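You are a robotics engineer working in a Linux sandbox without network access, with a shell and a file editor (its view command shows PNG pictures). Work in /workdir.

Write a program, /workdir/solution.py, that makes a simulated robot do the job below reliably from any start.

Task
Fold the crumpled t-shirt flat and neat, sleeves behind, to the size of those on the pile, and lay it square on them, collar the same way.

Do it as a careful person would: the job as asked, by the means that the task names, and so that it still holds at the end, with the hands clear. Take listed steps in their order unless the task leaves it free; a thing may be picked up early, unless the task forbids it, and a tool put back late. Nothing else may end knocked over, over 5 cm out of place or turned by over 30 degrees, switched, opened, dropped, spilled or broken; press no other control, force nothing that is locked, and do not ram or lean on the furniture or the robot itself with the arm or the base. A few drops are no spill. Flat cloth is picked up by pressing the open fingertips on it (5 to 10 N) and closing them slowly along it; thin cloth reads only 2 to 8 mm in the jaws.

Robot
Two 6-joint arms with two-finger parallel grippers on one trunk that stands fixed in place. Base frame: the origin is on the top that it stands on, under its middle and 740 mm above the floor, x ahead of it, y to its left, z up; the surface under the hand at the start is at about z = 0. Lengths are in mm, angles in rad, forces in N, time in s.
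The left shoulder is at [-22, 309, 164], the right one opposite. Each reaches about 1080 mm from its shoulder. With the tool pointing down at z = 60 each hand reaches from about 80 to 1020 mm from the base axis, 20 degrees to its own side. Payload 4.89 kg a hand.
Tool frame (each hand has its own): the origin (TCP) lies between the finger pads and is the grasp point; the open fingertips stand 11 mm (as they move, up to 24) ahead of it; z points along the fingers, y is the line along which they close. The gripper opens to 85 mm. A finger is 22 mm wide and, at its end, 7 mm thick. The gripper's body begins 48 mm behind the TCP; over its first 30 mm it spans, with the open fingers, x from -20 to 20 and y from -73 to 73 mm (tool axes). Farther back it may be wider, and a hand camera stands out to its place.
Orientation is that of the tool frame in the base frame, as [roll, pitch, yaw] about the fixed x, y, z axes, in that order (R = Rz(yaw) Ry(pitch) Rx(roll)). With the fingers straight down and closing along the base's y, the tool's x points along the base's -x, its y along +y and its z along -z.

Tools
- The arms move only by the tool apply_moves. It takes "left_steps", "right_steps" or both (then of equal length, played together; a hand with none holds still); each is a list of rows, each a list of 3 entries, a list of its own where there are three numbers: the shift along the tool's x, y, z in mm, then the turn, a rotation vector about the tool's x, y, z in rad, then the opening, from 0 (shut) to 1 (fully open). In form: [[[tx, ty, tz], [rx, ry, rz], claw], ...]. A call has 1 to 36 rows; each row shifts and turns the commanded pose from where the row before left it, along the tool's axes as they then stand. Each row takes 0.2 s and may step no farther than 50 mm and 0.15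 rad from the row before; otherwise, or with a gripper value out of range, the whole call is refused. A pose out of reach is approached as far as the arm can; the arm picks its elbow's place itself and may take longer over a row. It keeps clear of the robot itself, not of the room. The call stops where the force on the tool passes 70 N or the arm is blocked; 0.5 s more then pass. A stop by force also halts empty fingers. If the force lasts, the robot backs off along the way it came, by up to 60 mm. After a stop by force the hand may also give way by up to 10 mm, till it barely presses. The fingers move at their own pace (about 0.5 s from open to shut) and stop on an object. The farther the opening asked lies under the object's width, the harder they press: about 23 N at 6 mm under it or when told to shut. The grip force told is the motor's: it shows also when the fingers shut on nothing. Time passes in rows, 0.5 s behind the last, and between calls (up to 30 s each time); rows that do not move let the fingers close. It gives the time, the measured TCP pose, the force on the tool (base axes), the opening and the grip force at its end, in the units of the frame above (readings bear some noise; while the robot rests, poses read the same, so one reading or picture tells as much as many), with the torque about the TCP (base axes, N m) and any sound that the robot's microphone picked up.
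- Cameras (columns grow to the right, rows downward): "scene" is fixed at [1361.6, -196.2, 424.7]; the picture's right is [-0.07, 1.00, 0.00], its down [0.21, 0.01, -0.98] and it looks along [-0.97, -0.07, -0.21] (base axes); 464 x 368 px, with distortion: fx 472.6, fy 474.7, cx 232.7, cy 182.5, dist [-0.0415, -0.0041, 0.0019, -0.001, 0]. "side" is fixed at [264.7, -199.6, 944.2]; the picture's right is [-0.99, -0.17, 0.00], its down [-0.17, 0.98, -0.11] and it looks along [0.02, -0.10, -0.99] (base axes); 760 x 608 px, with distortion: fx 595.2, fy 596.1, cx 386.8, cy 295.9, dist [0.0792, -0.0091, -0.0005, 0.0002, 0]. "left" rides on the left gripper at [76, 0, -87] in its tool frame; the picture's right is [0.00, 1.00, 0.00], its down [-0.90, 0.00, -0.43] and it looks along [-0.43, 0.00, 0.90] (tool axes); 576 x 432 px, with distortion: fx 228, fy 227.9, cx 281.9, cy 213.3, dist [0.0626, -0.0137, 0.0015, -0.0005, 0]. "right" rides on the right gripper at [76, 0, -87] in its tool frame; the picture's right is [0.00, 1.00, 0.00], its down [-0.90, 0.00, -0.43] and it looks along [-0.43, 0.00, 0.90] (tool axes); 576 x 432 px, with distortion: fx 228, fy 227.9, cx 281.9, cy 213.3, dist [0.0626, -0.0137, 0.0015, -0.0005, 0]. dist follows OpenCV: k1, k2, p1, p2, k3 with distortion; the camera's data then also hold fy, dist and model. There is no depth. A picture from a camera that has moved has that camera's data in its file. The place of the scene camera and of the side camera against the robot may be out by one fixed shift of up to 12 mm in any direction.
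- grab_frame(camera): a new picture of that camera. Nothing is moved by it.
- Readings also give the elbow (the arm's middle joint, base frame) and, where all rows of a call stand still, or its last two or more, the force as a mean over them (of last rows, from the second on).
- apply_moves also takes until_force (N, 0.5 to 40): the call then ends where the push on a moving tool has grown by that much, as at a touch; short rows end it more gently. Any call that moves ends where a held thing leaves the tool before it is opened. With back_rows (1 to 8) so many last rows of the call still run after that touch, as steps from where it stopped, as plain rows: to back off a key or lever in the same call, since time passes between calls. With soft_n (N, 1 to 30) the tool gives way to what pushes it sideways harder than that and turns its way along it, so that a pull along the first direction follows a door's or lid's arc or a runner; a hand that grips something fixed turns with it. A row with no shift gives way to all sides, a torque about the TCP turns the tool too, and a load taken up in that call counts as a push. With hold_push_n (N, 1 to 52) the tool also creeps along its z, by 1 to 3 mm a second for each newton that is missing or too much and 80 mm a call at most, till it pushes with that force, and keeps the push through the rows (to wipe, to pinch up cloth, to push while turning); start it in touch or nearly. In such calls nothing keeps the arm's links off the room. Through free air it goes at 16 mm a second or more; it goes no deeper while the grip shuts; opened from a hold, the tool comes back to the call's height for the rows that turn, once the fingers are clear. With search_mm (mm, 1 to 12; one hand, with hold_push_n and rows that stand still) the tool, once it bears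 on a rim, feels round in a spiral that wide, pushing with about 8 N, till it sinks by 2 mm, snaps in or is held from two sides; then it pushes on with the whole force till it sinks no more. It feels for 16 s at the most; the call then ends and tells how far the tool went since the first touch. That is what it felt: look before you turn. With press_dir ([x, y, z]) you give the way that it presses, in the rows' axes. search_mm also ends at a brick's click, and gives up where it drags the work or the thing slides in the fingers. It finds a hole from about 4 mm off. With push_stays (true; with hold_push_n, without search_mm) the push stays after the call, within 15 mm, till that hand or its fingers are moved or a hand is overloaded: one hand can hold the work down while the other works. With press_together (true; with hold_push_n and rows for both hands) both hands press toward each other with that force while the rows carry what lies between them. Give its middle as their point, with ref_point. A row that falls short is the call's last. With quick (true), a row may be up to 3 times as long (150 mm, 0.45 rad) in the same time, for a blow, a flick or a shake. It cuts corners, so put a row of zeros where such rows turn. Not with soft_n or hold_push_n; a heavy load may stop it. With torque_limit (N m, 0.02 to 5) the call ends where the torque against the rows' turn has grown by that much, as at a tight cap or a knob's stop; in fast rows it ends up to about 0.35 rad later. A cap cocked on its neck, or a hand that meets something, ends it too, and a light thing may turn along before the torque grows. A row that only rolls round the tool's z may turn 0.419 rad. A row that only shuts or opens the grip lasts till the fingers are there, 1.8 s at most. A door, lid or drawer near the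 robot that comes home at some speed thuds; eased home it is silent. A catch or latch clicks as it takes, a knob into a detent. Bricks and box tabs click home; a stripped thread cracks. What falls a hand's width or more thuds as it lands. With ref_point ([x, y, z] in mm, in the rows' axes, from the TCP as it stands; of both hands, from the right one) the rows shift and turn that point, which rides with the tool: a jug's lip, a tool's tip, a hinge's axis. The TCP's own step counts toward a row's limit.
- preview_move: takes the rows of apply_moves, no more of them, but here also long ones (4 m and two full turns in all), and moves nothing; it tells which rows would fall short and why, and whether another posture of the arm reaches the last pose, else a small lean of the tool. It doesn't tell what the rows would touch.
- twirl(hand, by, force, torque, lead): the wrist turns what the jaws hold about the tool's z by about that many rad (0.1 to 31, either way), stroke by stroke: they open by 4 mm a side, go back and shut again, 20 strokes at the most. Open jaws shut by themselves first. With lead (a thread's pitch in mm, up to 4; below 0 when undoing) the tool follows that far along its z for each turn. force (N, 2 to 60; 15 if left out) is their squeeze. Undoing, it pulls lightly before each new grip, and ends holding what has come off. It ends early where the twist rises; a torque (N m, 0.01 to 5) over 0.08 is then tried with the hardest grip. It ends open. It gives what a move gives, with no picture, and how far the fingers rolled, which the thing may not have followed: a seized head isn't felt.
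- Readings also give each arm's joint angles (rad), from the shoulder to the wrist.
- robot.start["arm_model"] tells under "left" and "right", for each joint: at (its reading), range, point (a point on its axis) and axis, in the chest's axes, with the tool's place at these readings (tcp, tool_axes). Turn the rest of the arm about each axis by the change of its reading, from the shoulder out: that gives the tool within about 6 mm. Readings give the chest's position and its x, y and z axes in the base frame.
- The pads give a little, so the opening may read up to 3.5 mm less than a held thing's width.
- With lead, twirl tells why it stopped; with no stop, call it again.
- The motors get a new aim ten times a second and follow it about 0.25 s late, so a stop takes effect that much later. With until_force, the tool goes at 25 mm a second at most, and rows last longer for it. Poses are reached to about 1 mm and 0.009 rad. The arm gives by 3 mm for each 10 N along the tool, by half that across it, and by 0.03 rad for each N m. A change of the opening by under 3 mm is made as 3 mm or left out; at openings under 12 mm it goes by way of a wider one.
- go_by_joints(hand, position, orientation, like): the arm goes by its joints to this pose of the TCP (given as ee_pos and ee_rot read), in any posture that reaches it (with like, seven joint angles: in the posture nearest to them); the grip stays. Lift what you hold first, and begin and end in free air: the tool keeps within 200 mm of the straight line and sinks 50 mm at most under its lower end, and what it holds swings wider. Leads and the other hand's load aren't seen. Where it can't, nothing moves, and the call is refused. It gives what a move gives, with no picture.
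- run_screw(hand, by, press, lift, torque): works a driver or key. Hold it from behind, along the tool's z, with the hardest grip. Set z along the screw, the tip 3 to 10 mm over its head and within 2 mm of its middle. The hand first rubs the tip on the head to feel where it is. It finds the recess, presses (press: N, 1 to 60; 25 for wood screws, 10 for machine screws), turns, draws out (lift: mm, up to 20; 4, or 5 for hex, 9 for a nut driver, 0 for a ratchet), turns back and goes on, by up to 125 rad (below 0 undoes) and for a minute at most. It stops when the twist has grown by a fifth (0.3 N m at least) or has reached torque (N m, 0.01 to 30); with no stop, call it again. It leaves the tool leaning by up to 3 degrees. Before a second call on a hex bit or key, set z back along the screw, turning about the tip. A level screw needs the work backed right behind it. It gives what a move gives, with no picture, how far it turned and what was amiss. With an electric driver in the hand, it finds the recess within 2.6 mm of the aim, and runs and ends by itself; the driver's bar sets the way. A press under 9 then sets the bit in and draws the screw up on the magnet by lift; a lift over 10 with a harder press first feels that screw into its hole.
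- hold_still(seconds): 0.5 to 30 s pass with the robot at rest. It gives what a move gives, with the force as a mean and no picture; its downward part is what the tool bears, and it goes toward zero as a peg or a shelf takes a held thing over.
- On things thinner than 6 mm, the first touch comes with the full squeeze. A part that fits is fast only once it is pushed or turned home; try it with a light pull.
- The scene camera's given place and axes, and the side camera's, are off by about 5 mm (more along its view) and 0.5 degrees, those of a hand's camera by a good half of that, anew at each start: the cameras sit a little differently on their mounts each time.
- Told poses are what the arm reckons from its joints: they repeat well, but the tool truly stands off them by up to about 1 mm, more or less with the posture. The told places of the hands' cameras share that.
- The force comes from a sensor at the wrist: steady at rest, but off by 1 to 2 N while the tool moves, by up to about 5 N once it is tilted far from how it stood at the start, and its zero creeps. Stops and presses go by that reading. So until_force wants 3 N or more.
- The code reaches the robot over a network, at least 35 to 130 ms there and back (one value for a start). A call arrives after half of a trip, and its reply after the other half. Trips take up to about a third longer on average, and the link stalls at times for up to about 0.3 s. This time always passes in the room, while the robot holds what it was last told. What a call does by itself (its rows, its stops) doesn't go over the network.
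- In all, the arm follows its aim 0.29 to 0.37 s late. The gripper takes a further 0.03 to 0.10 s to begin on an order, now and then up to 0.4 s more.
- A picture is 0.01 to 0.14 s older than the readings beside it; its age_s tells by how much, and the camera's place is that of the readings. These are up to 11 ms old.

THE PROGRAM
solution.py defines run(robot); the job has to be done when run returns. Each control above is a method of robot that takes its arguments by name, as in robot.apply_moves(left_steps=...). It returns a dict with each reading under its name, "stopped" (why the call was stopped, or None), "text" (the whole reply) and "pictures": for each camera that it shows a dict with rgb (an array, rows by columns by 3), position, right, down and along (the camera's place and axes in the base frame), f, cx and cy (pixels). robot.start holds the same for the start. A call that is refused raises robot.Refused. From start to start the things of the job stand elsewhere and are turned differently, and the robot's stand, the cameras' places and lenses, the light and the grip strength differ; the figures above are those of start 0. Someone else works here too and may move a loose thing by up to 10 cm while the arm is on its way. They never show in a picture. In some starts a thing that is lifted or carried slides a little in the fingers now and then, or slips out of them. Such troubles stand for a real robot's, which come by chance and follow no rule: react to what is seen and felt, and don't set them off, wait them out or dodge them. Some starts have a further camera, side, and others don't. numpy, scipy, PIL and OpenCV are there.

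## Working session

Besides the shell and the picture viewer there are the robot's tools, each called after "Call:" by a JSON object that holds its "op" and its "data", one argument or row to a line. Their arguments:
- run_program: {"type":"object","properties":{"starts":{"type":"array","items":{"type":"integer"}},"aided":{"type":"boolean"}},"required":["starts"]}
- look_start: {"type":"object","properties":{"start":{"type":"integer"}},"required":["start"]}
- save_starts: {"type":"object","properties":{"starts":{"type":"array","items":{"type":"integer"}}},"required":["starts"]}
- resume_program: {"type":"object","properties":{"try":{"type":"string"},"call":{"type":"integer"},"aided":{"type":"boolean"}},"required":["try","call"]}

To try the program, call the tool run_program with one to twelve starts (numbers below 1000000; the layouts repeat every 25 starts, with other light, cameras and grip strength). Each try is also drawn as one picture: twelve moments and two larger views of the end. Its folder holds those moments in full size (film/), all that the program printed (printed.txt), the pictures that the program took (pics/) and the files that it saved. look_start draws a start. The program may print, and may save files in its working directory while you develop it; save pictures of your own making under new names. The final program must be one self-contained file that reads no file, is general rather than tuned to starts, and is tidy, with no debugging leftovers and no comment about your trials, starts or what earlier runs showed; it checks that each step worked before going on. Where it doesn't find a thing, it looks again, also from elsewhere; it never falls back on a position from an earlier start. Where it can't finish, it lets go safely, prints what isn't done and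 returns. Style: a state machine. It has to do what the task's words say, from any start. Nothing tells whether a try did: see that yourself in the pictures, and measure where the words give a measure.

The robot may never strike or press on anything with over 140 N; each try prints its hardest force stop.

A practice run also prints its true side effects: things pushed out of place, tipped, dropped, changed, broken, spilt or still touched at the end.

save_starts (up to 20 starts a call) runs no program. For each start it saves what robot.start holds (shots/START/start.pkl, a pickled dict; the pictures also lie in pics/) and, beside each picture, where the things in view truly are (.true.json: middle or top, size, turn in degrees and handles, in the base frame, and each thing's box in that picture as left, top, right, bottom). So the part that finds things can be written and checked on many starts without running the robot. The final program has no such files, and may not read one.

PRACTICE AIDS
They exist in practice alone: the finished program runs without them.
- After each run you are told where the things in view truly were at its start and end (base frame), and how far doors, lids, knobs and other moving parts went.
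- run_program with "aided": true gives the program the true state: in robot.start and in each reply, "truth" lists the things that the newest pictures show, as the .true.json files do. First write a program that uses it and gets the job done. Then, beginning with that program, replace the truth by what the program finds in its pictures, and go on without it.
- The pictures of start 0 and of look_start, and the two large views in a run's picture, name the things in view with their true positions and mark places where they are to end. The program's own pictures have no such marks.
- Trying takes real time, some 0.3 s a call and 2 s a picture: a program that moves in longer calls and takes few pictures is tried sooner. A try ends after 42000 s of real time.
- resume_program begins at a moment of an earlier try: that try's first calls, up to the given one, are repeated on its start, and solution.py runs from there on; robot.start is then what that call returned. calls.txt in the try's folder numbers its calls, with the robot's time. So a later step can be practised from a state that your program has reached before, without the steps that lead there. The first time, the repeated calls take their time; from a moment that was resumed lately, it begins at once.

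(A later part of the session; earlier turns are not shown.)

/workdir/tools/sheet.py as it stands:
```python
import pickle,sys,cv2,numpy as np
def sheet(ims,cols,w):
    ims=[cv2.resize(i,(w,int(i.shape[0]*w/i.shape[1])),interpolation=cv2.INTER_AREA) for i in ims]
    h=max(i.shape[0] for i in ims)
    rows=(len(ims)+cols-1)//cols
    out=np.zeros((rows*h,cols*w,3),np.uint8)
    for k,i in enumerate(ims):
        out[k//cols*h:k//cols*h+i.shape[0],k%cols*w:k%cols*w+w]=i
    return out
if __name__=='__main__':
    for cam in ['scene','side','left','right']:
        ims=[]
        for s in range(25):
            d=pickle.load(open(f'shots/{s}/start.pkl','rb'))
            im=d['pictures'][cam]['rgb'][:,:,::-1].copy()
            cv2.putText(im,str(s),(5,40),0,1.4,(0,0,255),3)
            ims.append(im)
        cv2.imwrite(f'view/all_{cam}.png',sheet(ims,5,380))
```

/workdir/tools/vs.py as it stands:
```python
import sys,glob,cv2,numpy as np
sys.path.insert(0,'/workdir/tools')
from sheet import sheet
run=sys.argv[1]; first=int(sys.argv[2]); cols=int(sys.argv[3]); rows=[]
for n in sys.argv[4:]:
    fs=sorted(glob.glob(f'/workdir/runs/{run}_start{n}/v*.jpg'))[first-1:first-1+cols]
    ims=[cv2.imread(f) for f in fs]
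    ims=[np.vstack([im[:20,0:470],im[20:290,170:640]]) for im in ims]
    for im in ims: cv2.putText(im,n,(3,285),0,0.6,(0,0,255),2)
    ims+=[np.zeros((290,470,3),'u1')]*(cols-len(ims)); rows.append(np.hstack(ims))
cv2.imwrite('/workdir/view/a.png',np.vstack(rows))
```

View /workdir/view/a.png

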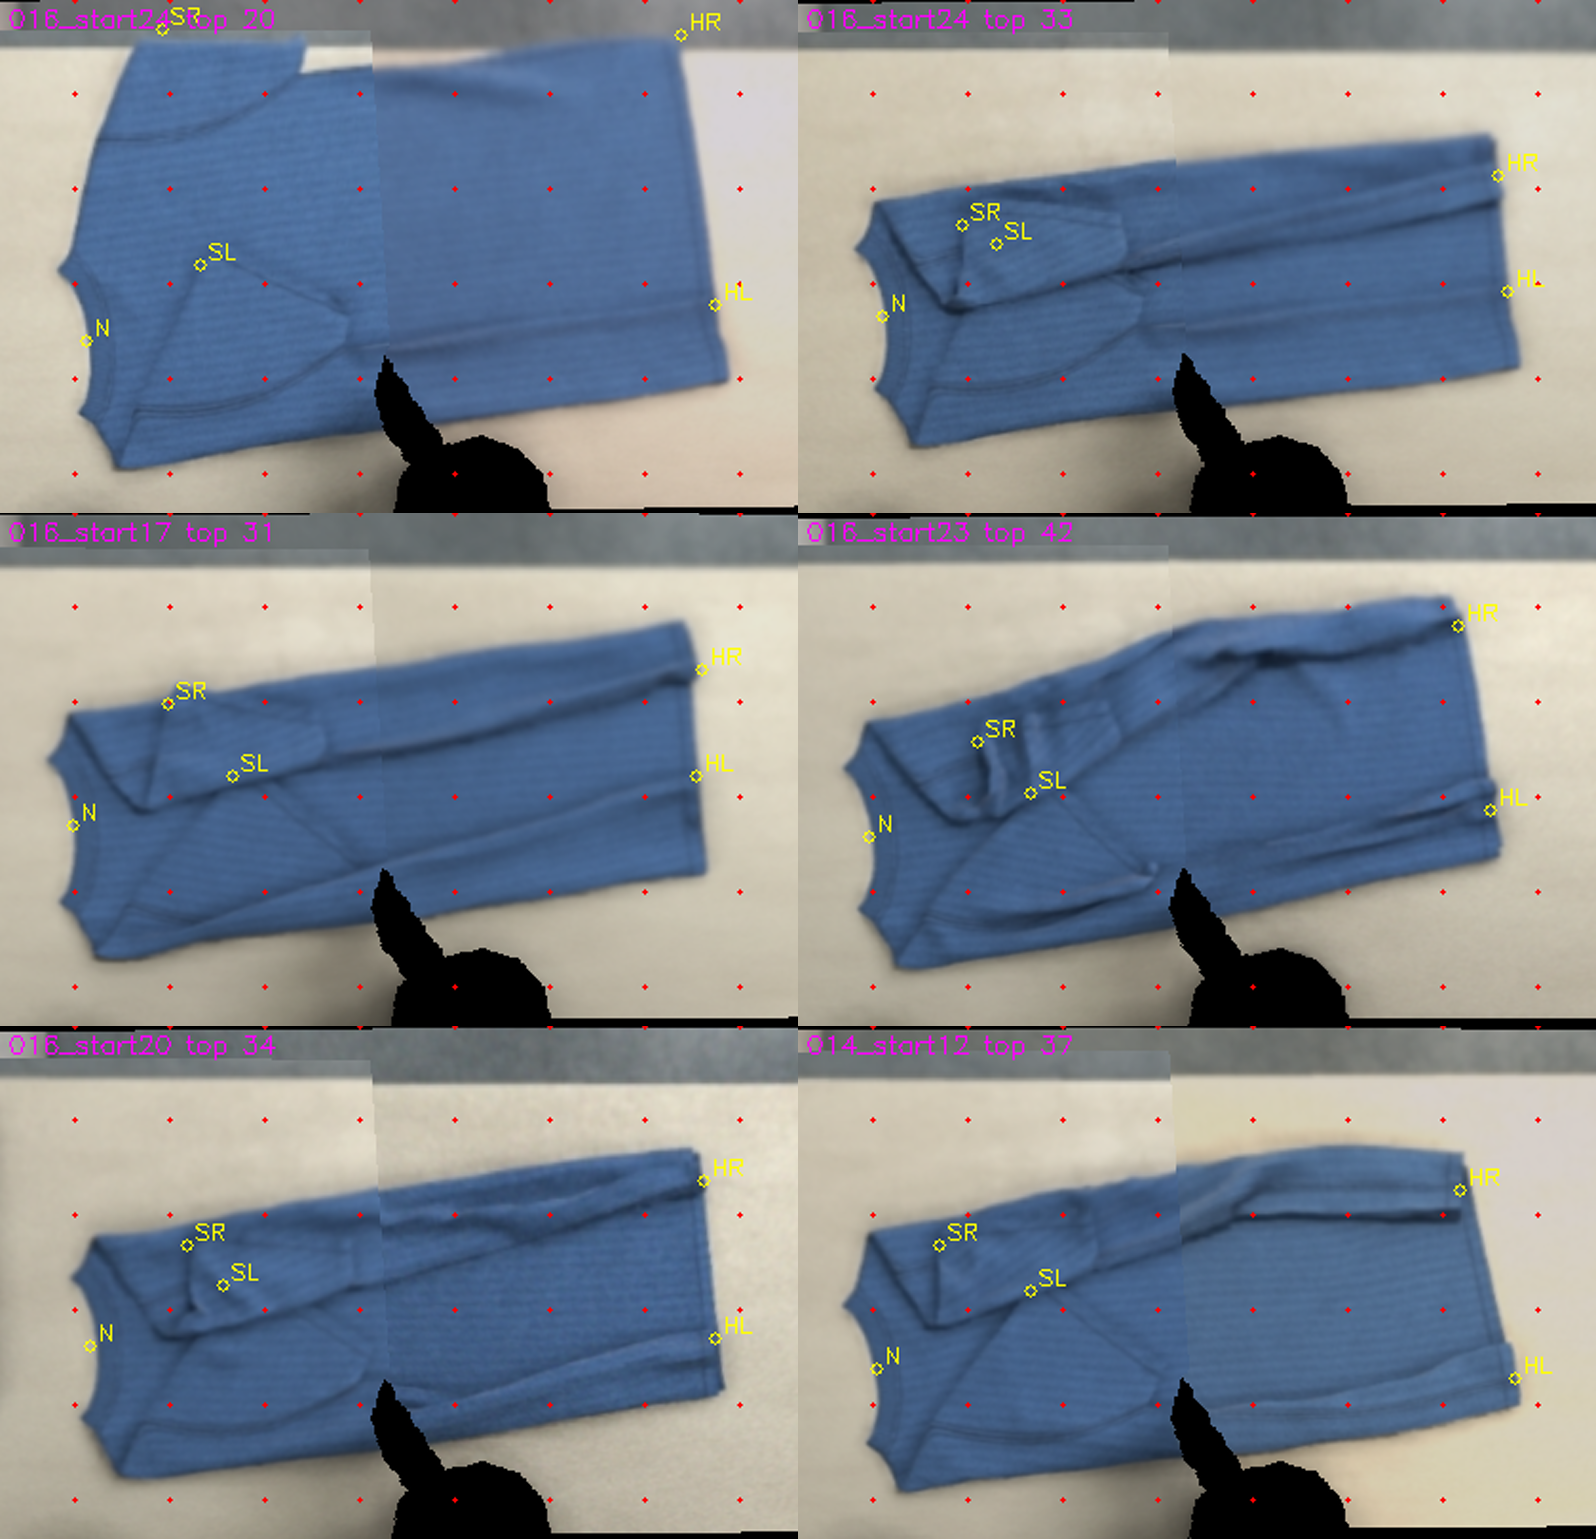

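```bash
cd /workdir; for n in 13 14 15 16 17 18 19 20 21 22 23 24; do echo "== $n"; grep -E "^   [0-9]+ t=" runs/016_start$n/log.txt | cut -c1-110; done; python3 tools/vs.py 016 3 4 13 14 15 16 17 18
```

```text
== 13
   1 t=13.1 survey>draw_out
   2 t=46.1 take_tail>spread
   3 t=58.2 survey>take_side mis 0.23 lw False up True cr 270 340
   4 t=86.5 survey>take_side mis 0.10 lw True up False cr 134 238
   5 t=104.2 survey>take_side mis 0.10 lw True up False cr 134 238
   6 t=122.3 survey>take_side mis 0.10 lw True up False cr 131 240
   7 t=141.3 survey>take_side mis 0.10 lw True up False cr 134 237
== 14
   1 t=13.6 survey>draw_out
   2 t=46.4 take_tail>spread
   3 t=59.7 survey>take_side mis 0.33 lw False up True cr 239 336
   4 t=85.6 survey>take_side mis 0.16 lw True up False cr 119 181
   5 t=112.2 survey>take_side mis 0.23 lw True up True cr 178 120
   6 t=134.6 survey>take_side mis 0.22 lw True up False cr 179 124
   7 t=160.7 survey>take_side mis 0.26 lw True up True cr 178 121
== 15
   1 t=12.9 survey>draw_out
   2 t=41.0 take_tail>spread
   3 t=54.7 survey>take_side mis 0.24 lw False up True cr 216 353
   4 t=90.1 survey>draw_out mis 0.60 lw False up True cr 248 275
   5 t=113.6 take_tail>spread
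   6 t=128.0 survey>take_side mis 0.24 lw False up True cr 247 250
   7 t=150.6 survey>take_side mis 0.35 lw False up False cr 83 42
== 16
   1 t=12.3 survey>draw_out
   2 t=36.3 take_tail>spread
   3 t=48.2 survey>take_side mis 0.29 lw False up True cr 274 354
   4 t=78.2 survey>take_side mis 0.19 lw True up False cr 130 82
   5 t=100.6 survey>take_side mis 0.27 lw True up True cr 143 93
   6 t=128.0 survey>take_side mis 0.24 lw True up False cr 129 86
   7 t=149.2 survey>take_side mis 0.29 lw True up True cr 134 100
== 17
   1 t=12.0 survey>draw_out
   2 t=41.5 take_tail>spread
   3 t=55.2 survey>take_side mis 0.26 lw False up True cr 441 424
   4 t=76.3 survey>take_side mis 0.14 lw True up False cr 131 240
   5 t=95.7 survey>take_side mis 0.20 lw True up False cr 119 160
   6 t=116.9 survey>take_side mis 0.25 lw True up True cr 145 107
   7 t=147.2 survey>fold_far_side mis 0.28 lw True up False cr 133 106
   8 t=200.9 take_shoulders>stack w 258 l 673 bulge 14 mis 2.7
== 18
   1 t=12.4 survey>draw_out
   2 t=45.1 take_tail>spread
   3 t=59.1 survey>take_side mis 0.21 lw False up True cr 297 373
   4 t=84.4 survey>take_side mis 0.33 lw True up True cr 97 210
   5 t=108.2 survey>take_side mis 0.25 lw True up False cr 188 184
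   6 t=131.9 survey>take_side mis 0.34 lw True up True cr 208 216
   7 t=142.0 survey>draw_out
== 19
   1 t=12.9 survey>draw_out
   2 t=41.2 take_tail>spread
   3 t=54.8 survey>take_side mis 0.30 lw False up True cr 369 393
   4 t=80.3 survey>take_side mis 0.36 lw False up False cr 112 168
   5 t=112.7 survey>take_side mis 0.33 lw True up True cr 153 81
   6 t=139.3 survey>take_side mis 0.37 lw False up False cr 147 101
   7 t=166.4 survey>take_side mis 0.36 lw False up True cr 131 102
== 20
   1 t=11.7 survey>draw_out
   2 t=43.1 take_tail>spread
   3 t=55.1 survey>take_side mis 0.25 lw False up True cr 254 331
   4 t=82.3 survey>take_side mis 0.14 lw True up False cr 98 208
   5 t=106.3 survey>take_side mis 0.21 lw True up False cr 108 126
   6 t=131.6 survey>fold_far_side mis 0.20 lw True up False cr 134 103
   7 t=171.2 take_shoulders>stack w 261 l 666 bulge 7 mis 2.7
== 21
   1 t=12.6 survey>draw_out
   2 t=40.2 take_tail>spread
   3 t=52.5 survey>take_side mis 0.17 lw False up True cr 412 413
   4 t=79.8 survey>take_side mis 0.17 lw True up False cr 95 228
   5 t=103.5 survey>take_side mis 0.30 lw True up False cr 78 102
   6 t=131.3 survey>take_side mis 0.28 lw True up False cr 132 89
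   7 t=159.4 survey>take_side mis 0.21 lw True up True cr 139 110
== 22
   1 t=12.7 survey>draw_out
   2 t=45.9 take_tail>spread
   3 t=59.8 survey>take_side mis 0.32 lw False up False cr 226 377
   4 t=95.7 survey>take_side mis 0.48 lw False up True cr 112 210
   5 t=124.8 survey>take_side mis 0.14 lw True up False cr 152 83
   6 t=157.3 survey>take_side mis 0.24 lw True up True cr 141 109
== 23
   1 t=12.7 survey>draw_out
   2 t=45.4 take_tail>spread
   3 t=59.6 survey>take_side mis 0.30 lw False up True cr 267 388
   4 t=98.8 survey>fold_far_side mis 0.20 lw True up False cr 132 94
   5 t=134.4 take_shoulders>stack w 281 l 667 bulge 19 mis 5.5
== 24
   1 t=11.9 survey>draw_out
   2 t=44.0 take_tail>spread
   3 t=57.2 survey>take_side mis 0.31 lw False up True cr 272 378
   4 t=82.7 survey>take_side mis 0.06 lw True up False cr 146 222
   5 t=107.6 survey>take_side mis 0.25 lw True up True cr 149 153
   6 t=131.6 survey>fold_far_side mis 0.30 lw True up False cr 153 126
   7 t=165.1 take_shoulders>stack w 253 l 667 bulge 9 mis 2.3
```

View /workdir/view/a.png

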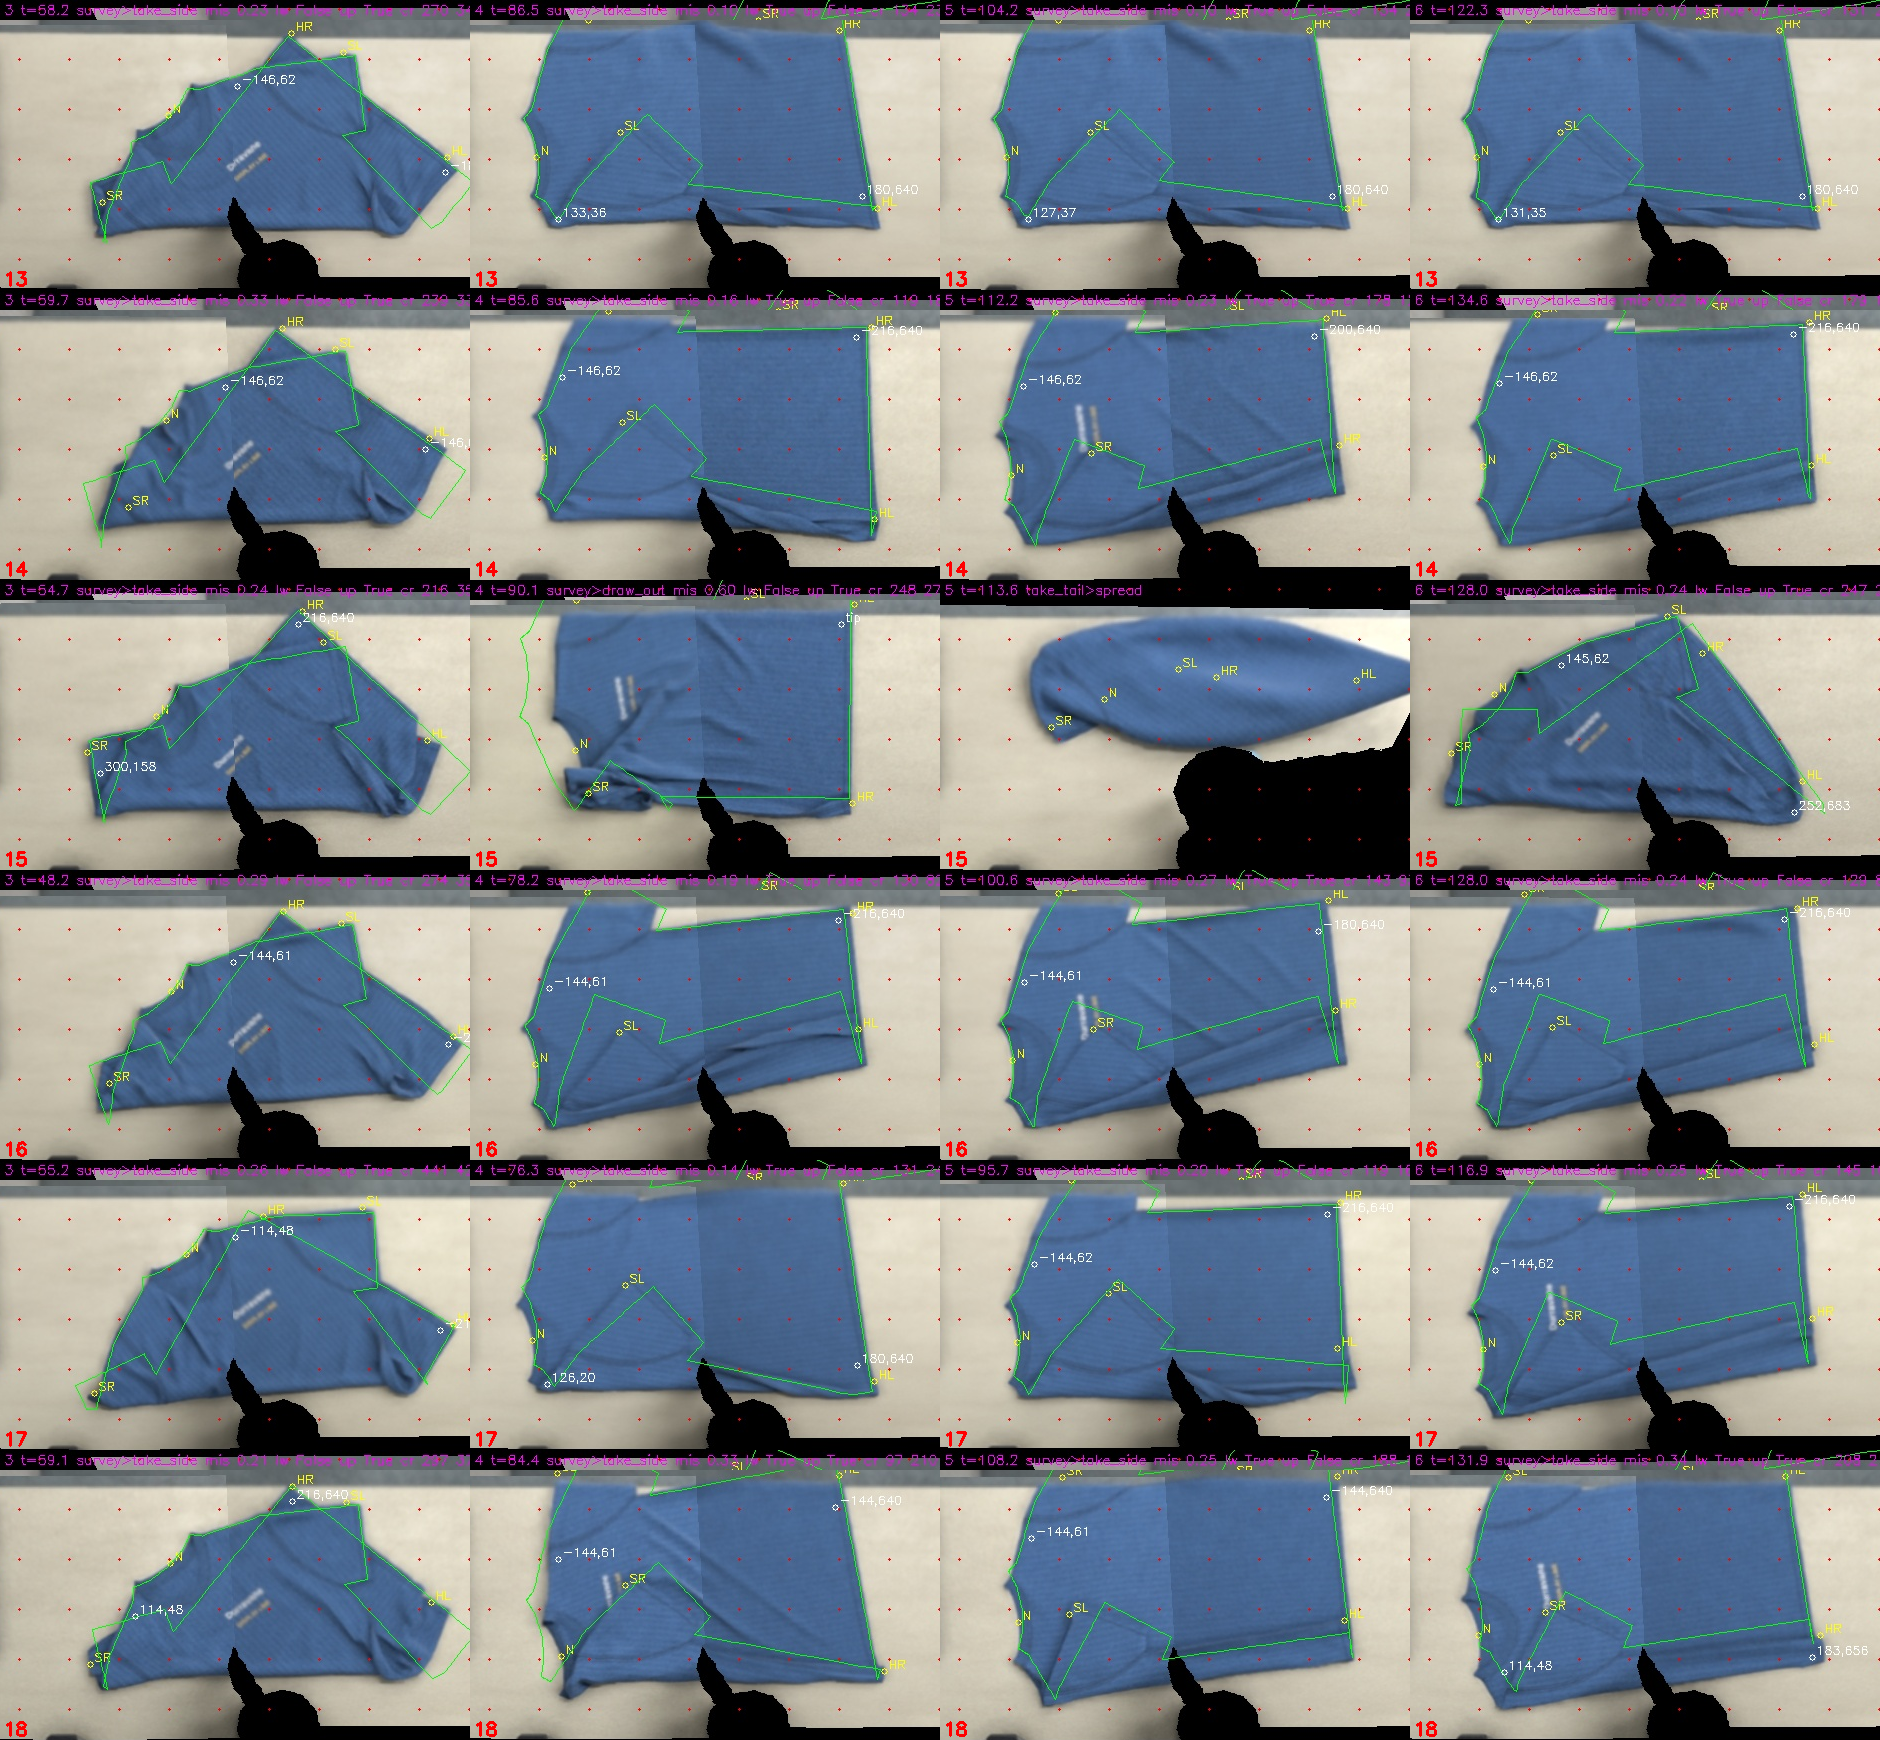

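```bash
cd /workdir; for n in 14 16 18; do echo "== $n"; grep -vE "pic|halves|^--" runs/016_start$n/log.txt | awk '/ 4 t=/{f=1} f' | head -30 | cut -c1-170; done; grep -n "def stack" -A32 src/job_P2.py; python3 tools/vs.py 016 3 4 19 20 21 22 23 24
```

```text
== 14
   4 t=85.6 survey>take_side mis 0.16 lw True up False cr 119 181
#37 [ 5513] t=89.0 take_side n=10  L[444 -46 26] w35.6 F[-0.3 -0.7 1.8] R[524 -633 28] w35.9 F[0.2 -0.6 0.3] 
#38 [ 6225] t=96.5 take_side n=9 push L[444 -46 26] w3.5 F[-1.8 0.0 7.6] R[525 -634 26] w6.5 F[0.2 0.0 7.2] 
#39 [ 6344] t=99.1 spread n=9  L[616 -27 568] w3.5 F[1.8 -1.2 -0.5] R[615 -632 568] w5.7 F[1.2 0.5 -0.7] 
#40 [ 6377] t=100.0 spread n=1  L[615 -19 568] w3.5 F[1.3 -2.3 0.1] R[615 -641 567] w5.7 F[0.0 1.0 0.1] 
#41 [ 6655] t=104.7 spread n=19  L[119 -57 35] w3.5 F[0.6 -0.5 1.1] R[136 -671 34] w5.9 F[0.7 0.4 0.2] 
#42 [ 6920] t=108.0 spread n=10  L[119 -57 35] w3.5 F[0.4 -0.7 1.3] R[296 -644 36] w4.1 F[0.4 -1.2 1.3] 
#43 [ 6980] t=109.1 spread n=1  L[118 -56 35] w35.6 F[0.0 -0.5 0.3] R[296 -644 35] w35.9 F[0.8 -2.0 -0.2] 
#44 [ 7041] t=112.2 survey n=11  L[299 -80 558] w35.6 F[0.0 -0.4 0.3] R[328 -578 557] w35.9 F[1.1 0.3 0.2] 
   5 t=112.2 survey>take_side mis 0.23 lw True up True cr 178 120
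#47 [ 7079] t=115.7 take_side n=10  L[425 -28 27] w35.6 F[0.2 -0.4 0.8] R[524 -610 27] w35.9 F[0.9 -0.6 0.5] 
#48 [ 7368] t=119.6 take_side n=9 push L[426 -29 27] w4.1 F[-0.7 -0.3 7.0] R[525 -610 27] w3.2 F[1.6 -0.3 5.6] 
#49 [ 7607] t=122.2 spread n=9  L[614 -28 567] w3.5 F[1.7 -2.1 -0.7] R[615 -631 568] w2.7 F[1.2 0.3 -0.3] 
#50 [ 7672] t=123.2 spread n=1  L[615 -20 566] w3.5 F[1.4 -4.6 0.1] R[615 -640 567] w2.7 F[1.5 2.9 -0.3] 
#51 [ 7960] t=127.8 spread n=19  L[118 -58 34] w3.5 F[0.9 -1.8 1.4] R[152 -671 34] w2.7 F[1.0 1.1 -0.2] 
#52 [ 8091] t=130.3 spread n=9  L[118 -58 34] w3.5 F[1.2 -1.8 1.5] R[281 -648 35] w2.7 F[0.3 -0.6 0.7] 
#53 [ 8144] t=131.6 spread n=1  L[118 -58 34] w35.6 F[0.5 -0.1 0.4] R[280 -648 35] w35.6 F[0.1 -1.8 0.2] 
#54 [ 8172] t=134.6 survey n=11  L[299 -79 557] w35.6 F[-0.3 0.0 0.1] R[330 -579 557] w35.6 F[1.4 -0.3 -0.4] 
   6 t=134.6 survey>take_side mis 0.22 lw True up False cr 179 124
#57 [ 8198] t=138.2 take_side n=10  L[431 -40 27] w35.6 F[-0.4 0.2 0.6] R[530 -627 27] w35.6 F[0.9 -0.8 0.9] 
#58 [ 8504] t=145.7 take_side n=9 push L[431 -40 27] w6.8 F[0.1 -0.1 6.5] R[530 -628 27] w3.2 F[1.4 0.0 6.2] 
#59 [ 8607] t=148.4 spread n=9  L[615 -26 567] w3.2 F[1.7 -2.3 -0.9] R[615 -633 566] w3.2 F[1.1 0.3 -0.2] 
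#60 [ 8634] t=149.4 spread n=1  L[615 -17 567] w3.2 F[2.2 -3.1 -0.5] R[616 -642 565] w3.2 F[1.4 2.0 0.2] 
#61 [ 8754] t=153.9 spread n=19  L[118 -52 34] w3.2 F[1.3 -1.0 1.7] R[135 -671 33] w3.2 F[1.5 1.1 1.0] 
#62 [ 8821] t=156.6 spread n=10  L[119 -52 34] w3.2 F[0.5 -1.1 1.3] R[296 -643 34] w2.7 F[0.5 -0.3 1.0] 
#63 [ 8845] t=157.7 spread n=1  L[119 -52 34] w35.1 F[-0.2 -0.5 0.3] R[295 -643 34] w35.9 F[0.6 -1.2 1.0] 
#64 [ 8870] t=160.7 survey n=11  L[299 -79 556] w35.1 F[-0.2 -0.3 0.5] R[329 -578 556] w35.9 F[1.1 0.3 0.7] 
   7 t=160.7 survey>take_side mis 0.26 lw True up True cr 178 121
END Enough()
Tue Dec 29 09:13:14 2026
== 16
   4 t=78.2 survey>take_side mis 0.19 lw True up False cr 130 82
#38 [ 4771] t=81.9 take_side n=10  L[381 -20 27] w36.0 F[0.0 -0.2 1.3] R[517 -597 27] w35.6 F[0.0 0.2 0.5] 
#39 [ 5107] t=85.4 take_side n=9 push L[381 -20 27] w4.0 F[0.4 -0.7 7.0] R[518 -598 26] w2.8 F[-1.1 0.6 7.3] 
#40 [ 5270] t=87.9 spread n=9  L[603 -26 568] w3.7 F[0.7 -3.0 -0.7] R[603 -632 568] w2.5 F[0.1 0.1 -0.2] 
#41 [ 5314] t=89.0 spread n=1  L[602 -18 568] w3.7 F[0.8 -3.1 -0.4] R[604 -641 567] w2.5 F[-0.5 1.8 -0.2] 
#42 [ 5517] t=93.7 spread n=19  L[117 -54 35] w3.7 F[1.1 -1.4 0.7] R[134 -673 34] w2.5 F[1.1 1.4 0.9] 
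#43 [ 5696] t=96.4 spread n=10  L[118 -54 35] w3.7 F[1.0 -1.2 0.9] R[332 -633 35] w2.5 F[-0.5 0.8 0.8] 
#44 [ 5772] t=97.5 spread n=1  L[118 -54 34] w35.6 F[0.6 -0.8 0.2] R[332 -633 35] w35.3 F[0.0 0.2 0.6] 
#45 [ 5823] t=100.6 survey n=11  L[299 -80 557] w35.6 F[0.3 -0.2 -0.2] R[329 -579 557] w35.3 F[-0.4 0.0 -0.1] 
   5 t=100.6 survey>take_side mis 0.27 lw True up True cr 143 93
#48 [ 5872] t=104.1 take_side n=10  L[393 -30 27] w35.6 F[-0.2 -0.6 0.5] R[496 -618 27] w35.3 F[0.0 0.1 0.5] 
#49 [ 6157] t=107.6 take_side n=9 push L[393 -30 27] w2.5 F[-0.9 0.1 6.1] R[496 -618 27] w4.0 F[0.5 -0.2 7.4] 
#50 [ 6272] t=109.4 take_side n=5  L[390 -36 28] w41.2 F[-0.2 -0.2 0.4] R[496 -618 27] w4.0 F[0.0 0.0 7.5] 
#51 [ 6517] t=112.9 take_side n=9 push L[390 -36 27] w3.1 F[1.1 -0.8 6.5] R[496 -618 27] w4.0 F[0.2 -0.4 7.5] 
#52 [ 6721] t=115.5 spread n=9  L[603 -25 567] w3.1 F[0.2 -3.5 -1.1] R[603 -633 567] w4.0 F[-0.3 1.2 -0.4] 
#53 [ 6788] t=116.6 spread n=1  L[603 -17 567] w3.1 F[0.1 -5.5 -0.7] R[603 -642 566] w4.0 F[-0.6 3.6 -0.4] 
#54 [ 6999] t=121.1 spread n=19  L[118 -51 35] w3.1 F[1.0 -2.9 0.9] R[170 -670 33] w4.0 F[0.4 2.1 0.3] 
#55 [ 7184] t=123.6 spread n=9  L[118 -51 34] w3.1 F[1.6 -2.6 1.3] R[298 -643 35] w4.0 F[-0.4 1.9 0.9] 
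#56 [ 7268] t=124.9 spread n=1  L[117 -51 34] w36.0 F[0.5 -0.8 0.3] R[297 -644 34] w36.0 F[0.3 0.1 0.6] 
#57 [ 7328] t=128.0 survey n=11  L[298 -79 556] w36.0 F[0.4 0.1 -0.4] R[329 -579 556] w36.0 F[-0.4 -0.3 -0.4] 
   6 t=128.0 survey>take_side mis 0.24 lw True up False cr 129 86
#60 [ 7369] t=131.6 take_side n=10  L[379 -27 27] w36.0 F[0.0 -0.4 0.6] R[520 -610 26] w36.0 F[0.2 0.2 0.5] 
#61 [ 7512] t=134.3 take_side n=9 push L[379 -27 27] w3.1 F[-0.9 0.3 7.5] R[521 -610 26] w3.7 F[0.0 0.0 7.4] 
#62 [ 7618] t=136.8 spread n=9  L[604 -23 566] w3.1 F[0.7 -2.9 -1.0] R[603 -635 567] w3.7 F[-0.5 1.1 -0.5] 
#63 [ 7651] t=137.8 spread n=1  L[604 -15 566] w3.1 F[0.6 -4.2 -0.6] R[603 -644 567] w3.7 F[-0.4 2.4 -0.2] 
#64 [ 7840] t=142.3 spread n=19  L[117 -48 34] w3.1 F[0.9 -1.4 1.0] R[134 -673 35] w3.7 F[0.5 2.0 0.6] 
#65 [ 7957] t=145.0 spread n=10  L[118 -48 35] w3.1 F[1.1 -1.0 1.1] R[332 -632 35] w3.7 F[-0.2 1.1 0.7] 
#66 [ 8002] t=146.1 spread n=1  L[117 -48 34] w36.3 F[0.1 -0.1 0.3] R[332 -632 35] w35.3 F[0.0 0.2 0.1] 
#67 [ 8050] t=149.2 survey n=11  L[299 -79 557] w36.3 F[-0.2 -0.1 0.3] R[330 -579 558] w35.6 F[0.0 0.0 0.5] 
   7 t=149.2 survey>take_side mis 0.29 lw True up True cr 134 100
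== 18
   4 t=84.4 survey>take_side mis 0.33 lw True up True cr 97 210
#37 [ 5403] t=87.9 take_side n=10  L[399 -37 26] w36.5 F[-0.4 -0.1 1.7] R[504 -590 27] w35.2 F[-0.7 -0.2 0.6] 
#38 [ 5930] t=95.7 take_side n=9 push L[400 -37 26] w4.0 F[1.2 -0.5 7.1] R[504 -591 27] w2.9 F[0.4 -0.8 7.4] 
#39 [ 6127] t=98.3 spread n=9  L[602 -42 568] w3.5 F[-0.6 -0.9 -1.0] R[603 -617 568] w2.9 F[-0.6 0.6 -0.1] 
#40 [ 6165] t=99.2 spread n=1  L[602 -33 567] w3.5 F[-1.0 -1.7 -1.0] R[603 -626 568] w2.9 F[-0.2 1.7 -0.2] 
#41 [ 6377] t=103.8 spread n=19  L[122 -85 35] w2.4 F[1.2 -0.7 1.8] R[206 -667 34] w2.9 F[0.7 0.8 1.6] 
#42 [ 6446] t=105.1 spread n=1  L[122 -85 34] w35.5 F[0.0 -0.5 -0.1] R[206 -668 34] w35.5 F[0.0 0.4 0.4] 
#43 [ 6544] t=108.2 survey n=11  L[298 -80 557] w35.5 F[0.0 0.5 -0.7] R[328 -579 557] w35.5 F[-0.1 0.2 0.5] 
   5 t=108.2 survey>take_side mis 0.25 lw True up False cr 188 184
#46 [ 6589] t=111.8 take_side n=10  L[441 -44 28] w35.5 F[-0.2 0.3 0.2] R[524 -633 28] w35.5 F[-0.1 -0.7 0.6] 
#47 [ 7162] t=119.9 take_side n=9 push L[442 -45 26] w6.1 F[-0.5 -0.3 6.8] R[525 -633 27] w2.9 F[0.1 -0.7 7.3] 
#48 [ 7332] t=122.4 spread n=9  L[603 -25 567] w3.2 F[-0.7 -1.3 -1.3] R[603 -632 567] w2.9 F[-0.5 1.0 -0.7] 
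#49 [ 7379] t=123.3 spread n=1  L[603 -17 567] w3.2 F[-1.1 -3.2 -1.2] R[603 -641 567] w2.9 F[-0.3 3.6 -0.5] 
#50 [ 7586] t=127.9 spread n=19  L[118 -54 34] w3.2 F[1.3 -1.4 1.3] R[205 -667 34] w2.9 F[0.0 1.2 1.2] 
#51 [ 7631] t=129.0 spread n=1  L[118 -54 34] w35.2 F[0.1 0.1 -0.2] R[206 -668 34] w35.5 F[-0.2 -0.1 0.5] 
#52 [ 7704] t=131.9 survey n=11  L[299 -79 557] w35.2 F[-0.3 -0.5 -0.4] R[327 -578 557] w35.5 F[-0.7 -0.1 0.1] 
   6 t=131.9 survey>take_side mis 0.34 lw True up True cr 208 216
#55 [ 7714] t=134.4 take_side n=10  L[229 -62 333] w35.2 F[-0.2 -0.3 0.3] R[254 -630 322] w35.5 F[-0.2 0.1 0.5] 
     text: left hand out of reach, approached as far as the arm can: row 4 (row 4: the arm would meet the other arm; short by 45.0 mm and 0.157 rad) | right hand out of r
#56 [ 7721] t=137.2 take_side n=9 push L[229 -62 319] w0.0 F[-0.3 0.1 -0.1] R[254 -630 310] w0.0 F[-0.1 -0.2 0.6] 
#57 [ 7726] t=138.6 take_side n=5  L[230 -62 328] w40.8 F[-0.6 0.0 0.5] R[254 -630 318] w40.8 F[-0.6 0.1 0.4] STOP stopped in row 4 (left hand): the arm was blocked (arm 
#58 [ 7729] t=139.7 recover n=1  L[230 -62 328] w36.0 F[-0.6 0.0 0.5] R[254 -630 318] w36.0 F[-0.6 0.0 0.3] 
#59 [ 7735] t=142.0 survey n=7  L[301 -80 559] w36.0 F[0.1 0.5 -0.2] R[330 -580 560] w36.0 F[-0.6 -0.5 0.2] 
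   7 t=142.0 survey>draw_out
END Enough()
Tue Dec 29 08:53:37 2026
392:    def stack(self):
393-        """Lifts the strip, drags its hem half onto the pile and lays the other half back over it, collar last."""
394-        length, start = self.pile.length, self.shoulders
395-        hang = Outline.LENGTH - self.below_collar + 35
396-        hem = 2 * length + self.LOOP - Outline.LENGTH
397-        first = self.pair(Frame(start.origin + [35, 10], start.along), 0, 150)
398-        self.half_span += 4
399-        upright = [(-0.3, 0.35), (0.0, 0.0)]
400-        self.sweep([first, self.pair(Frame(start.origin + [90, 20], start.along + [-0.15, 0]), 0, 380),
401-                    self.pair(Frame((370, self.pile_side() - 80), start.along - self.pile.frame.along), 0, self.pile_top + hang + 25),
402-                    self.over_pile(hem - 25, hang + 25, upright), self.over_pile(hem - 20, hang - 5, upright),
403-                    self.over_pile(hem + 70, hang - 50, upright), self.over_pile(hem + 225, hang - 125),
404-                    self.over_pile(hem + self.TRAIL, self.DRAG_HEIGHT)], [45, 70, 60, 40, 25, 30, 35, 30])
405-        self.hanging()
406-        radius = length - self.below_collar - 6
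407-        arc = [(t, radius * (1 - 0.08 * math.sin(2 * t))) for t in np.linspace(0, QUARTER, 7)]
408-        self.sweep([self.over_pile(length - r * math.sin(t), 38 + r * math.cos(t), (0, 0.2 * t / QUARTER)) for t, r in arc], 35)
409-        self.let_go()
410-        return self.inspect
411-
412-    def hanging(self):
413-        pass
414-
415-    def inspect(self):
416-        middle = self.pile.frame.world([self.pile.length / 2, 0])[0]
417-        self.go({"left": [middle[0] + 20, middle[1] - 20, 530], "right": [470, -150, 330]})
418-        self.rig.picture("left")
419-        return None
420-
421-    def recover(self):
422-        """After a slip or a stop: whatever is still held goes back on the table."""
423-        self.held, self.flap_on_top = None, False
424-        holders = [arm for arm in (self.left, self.right) if arm.holding]
```

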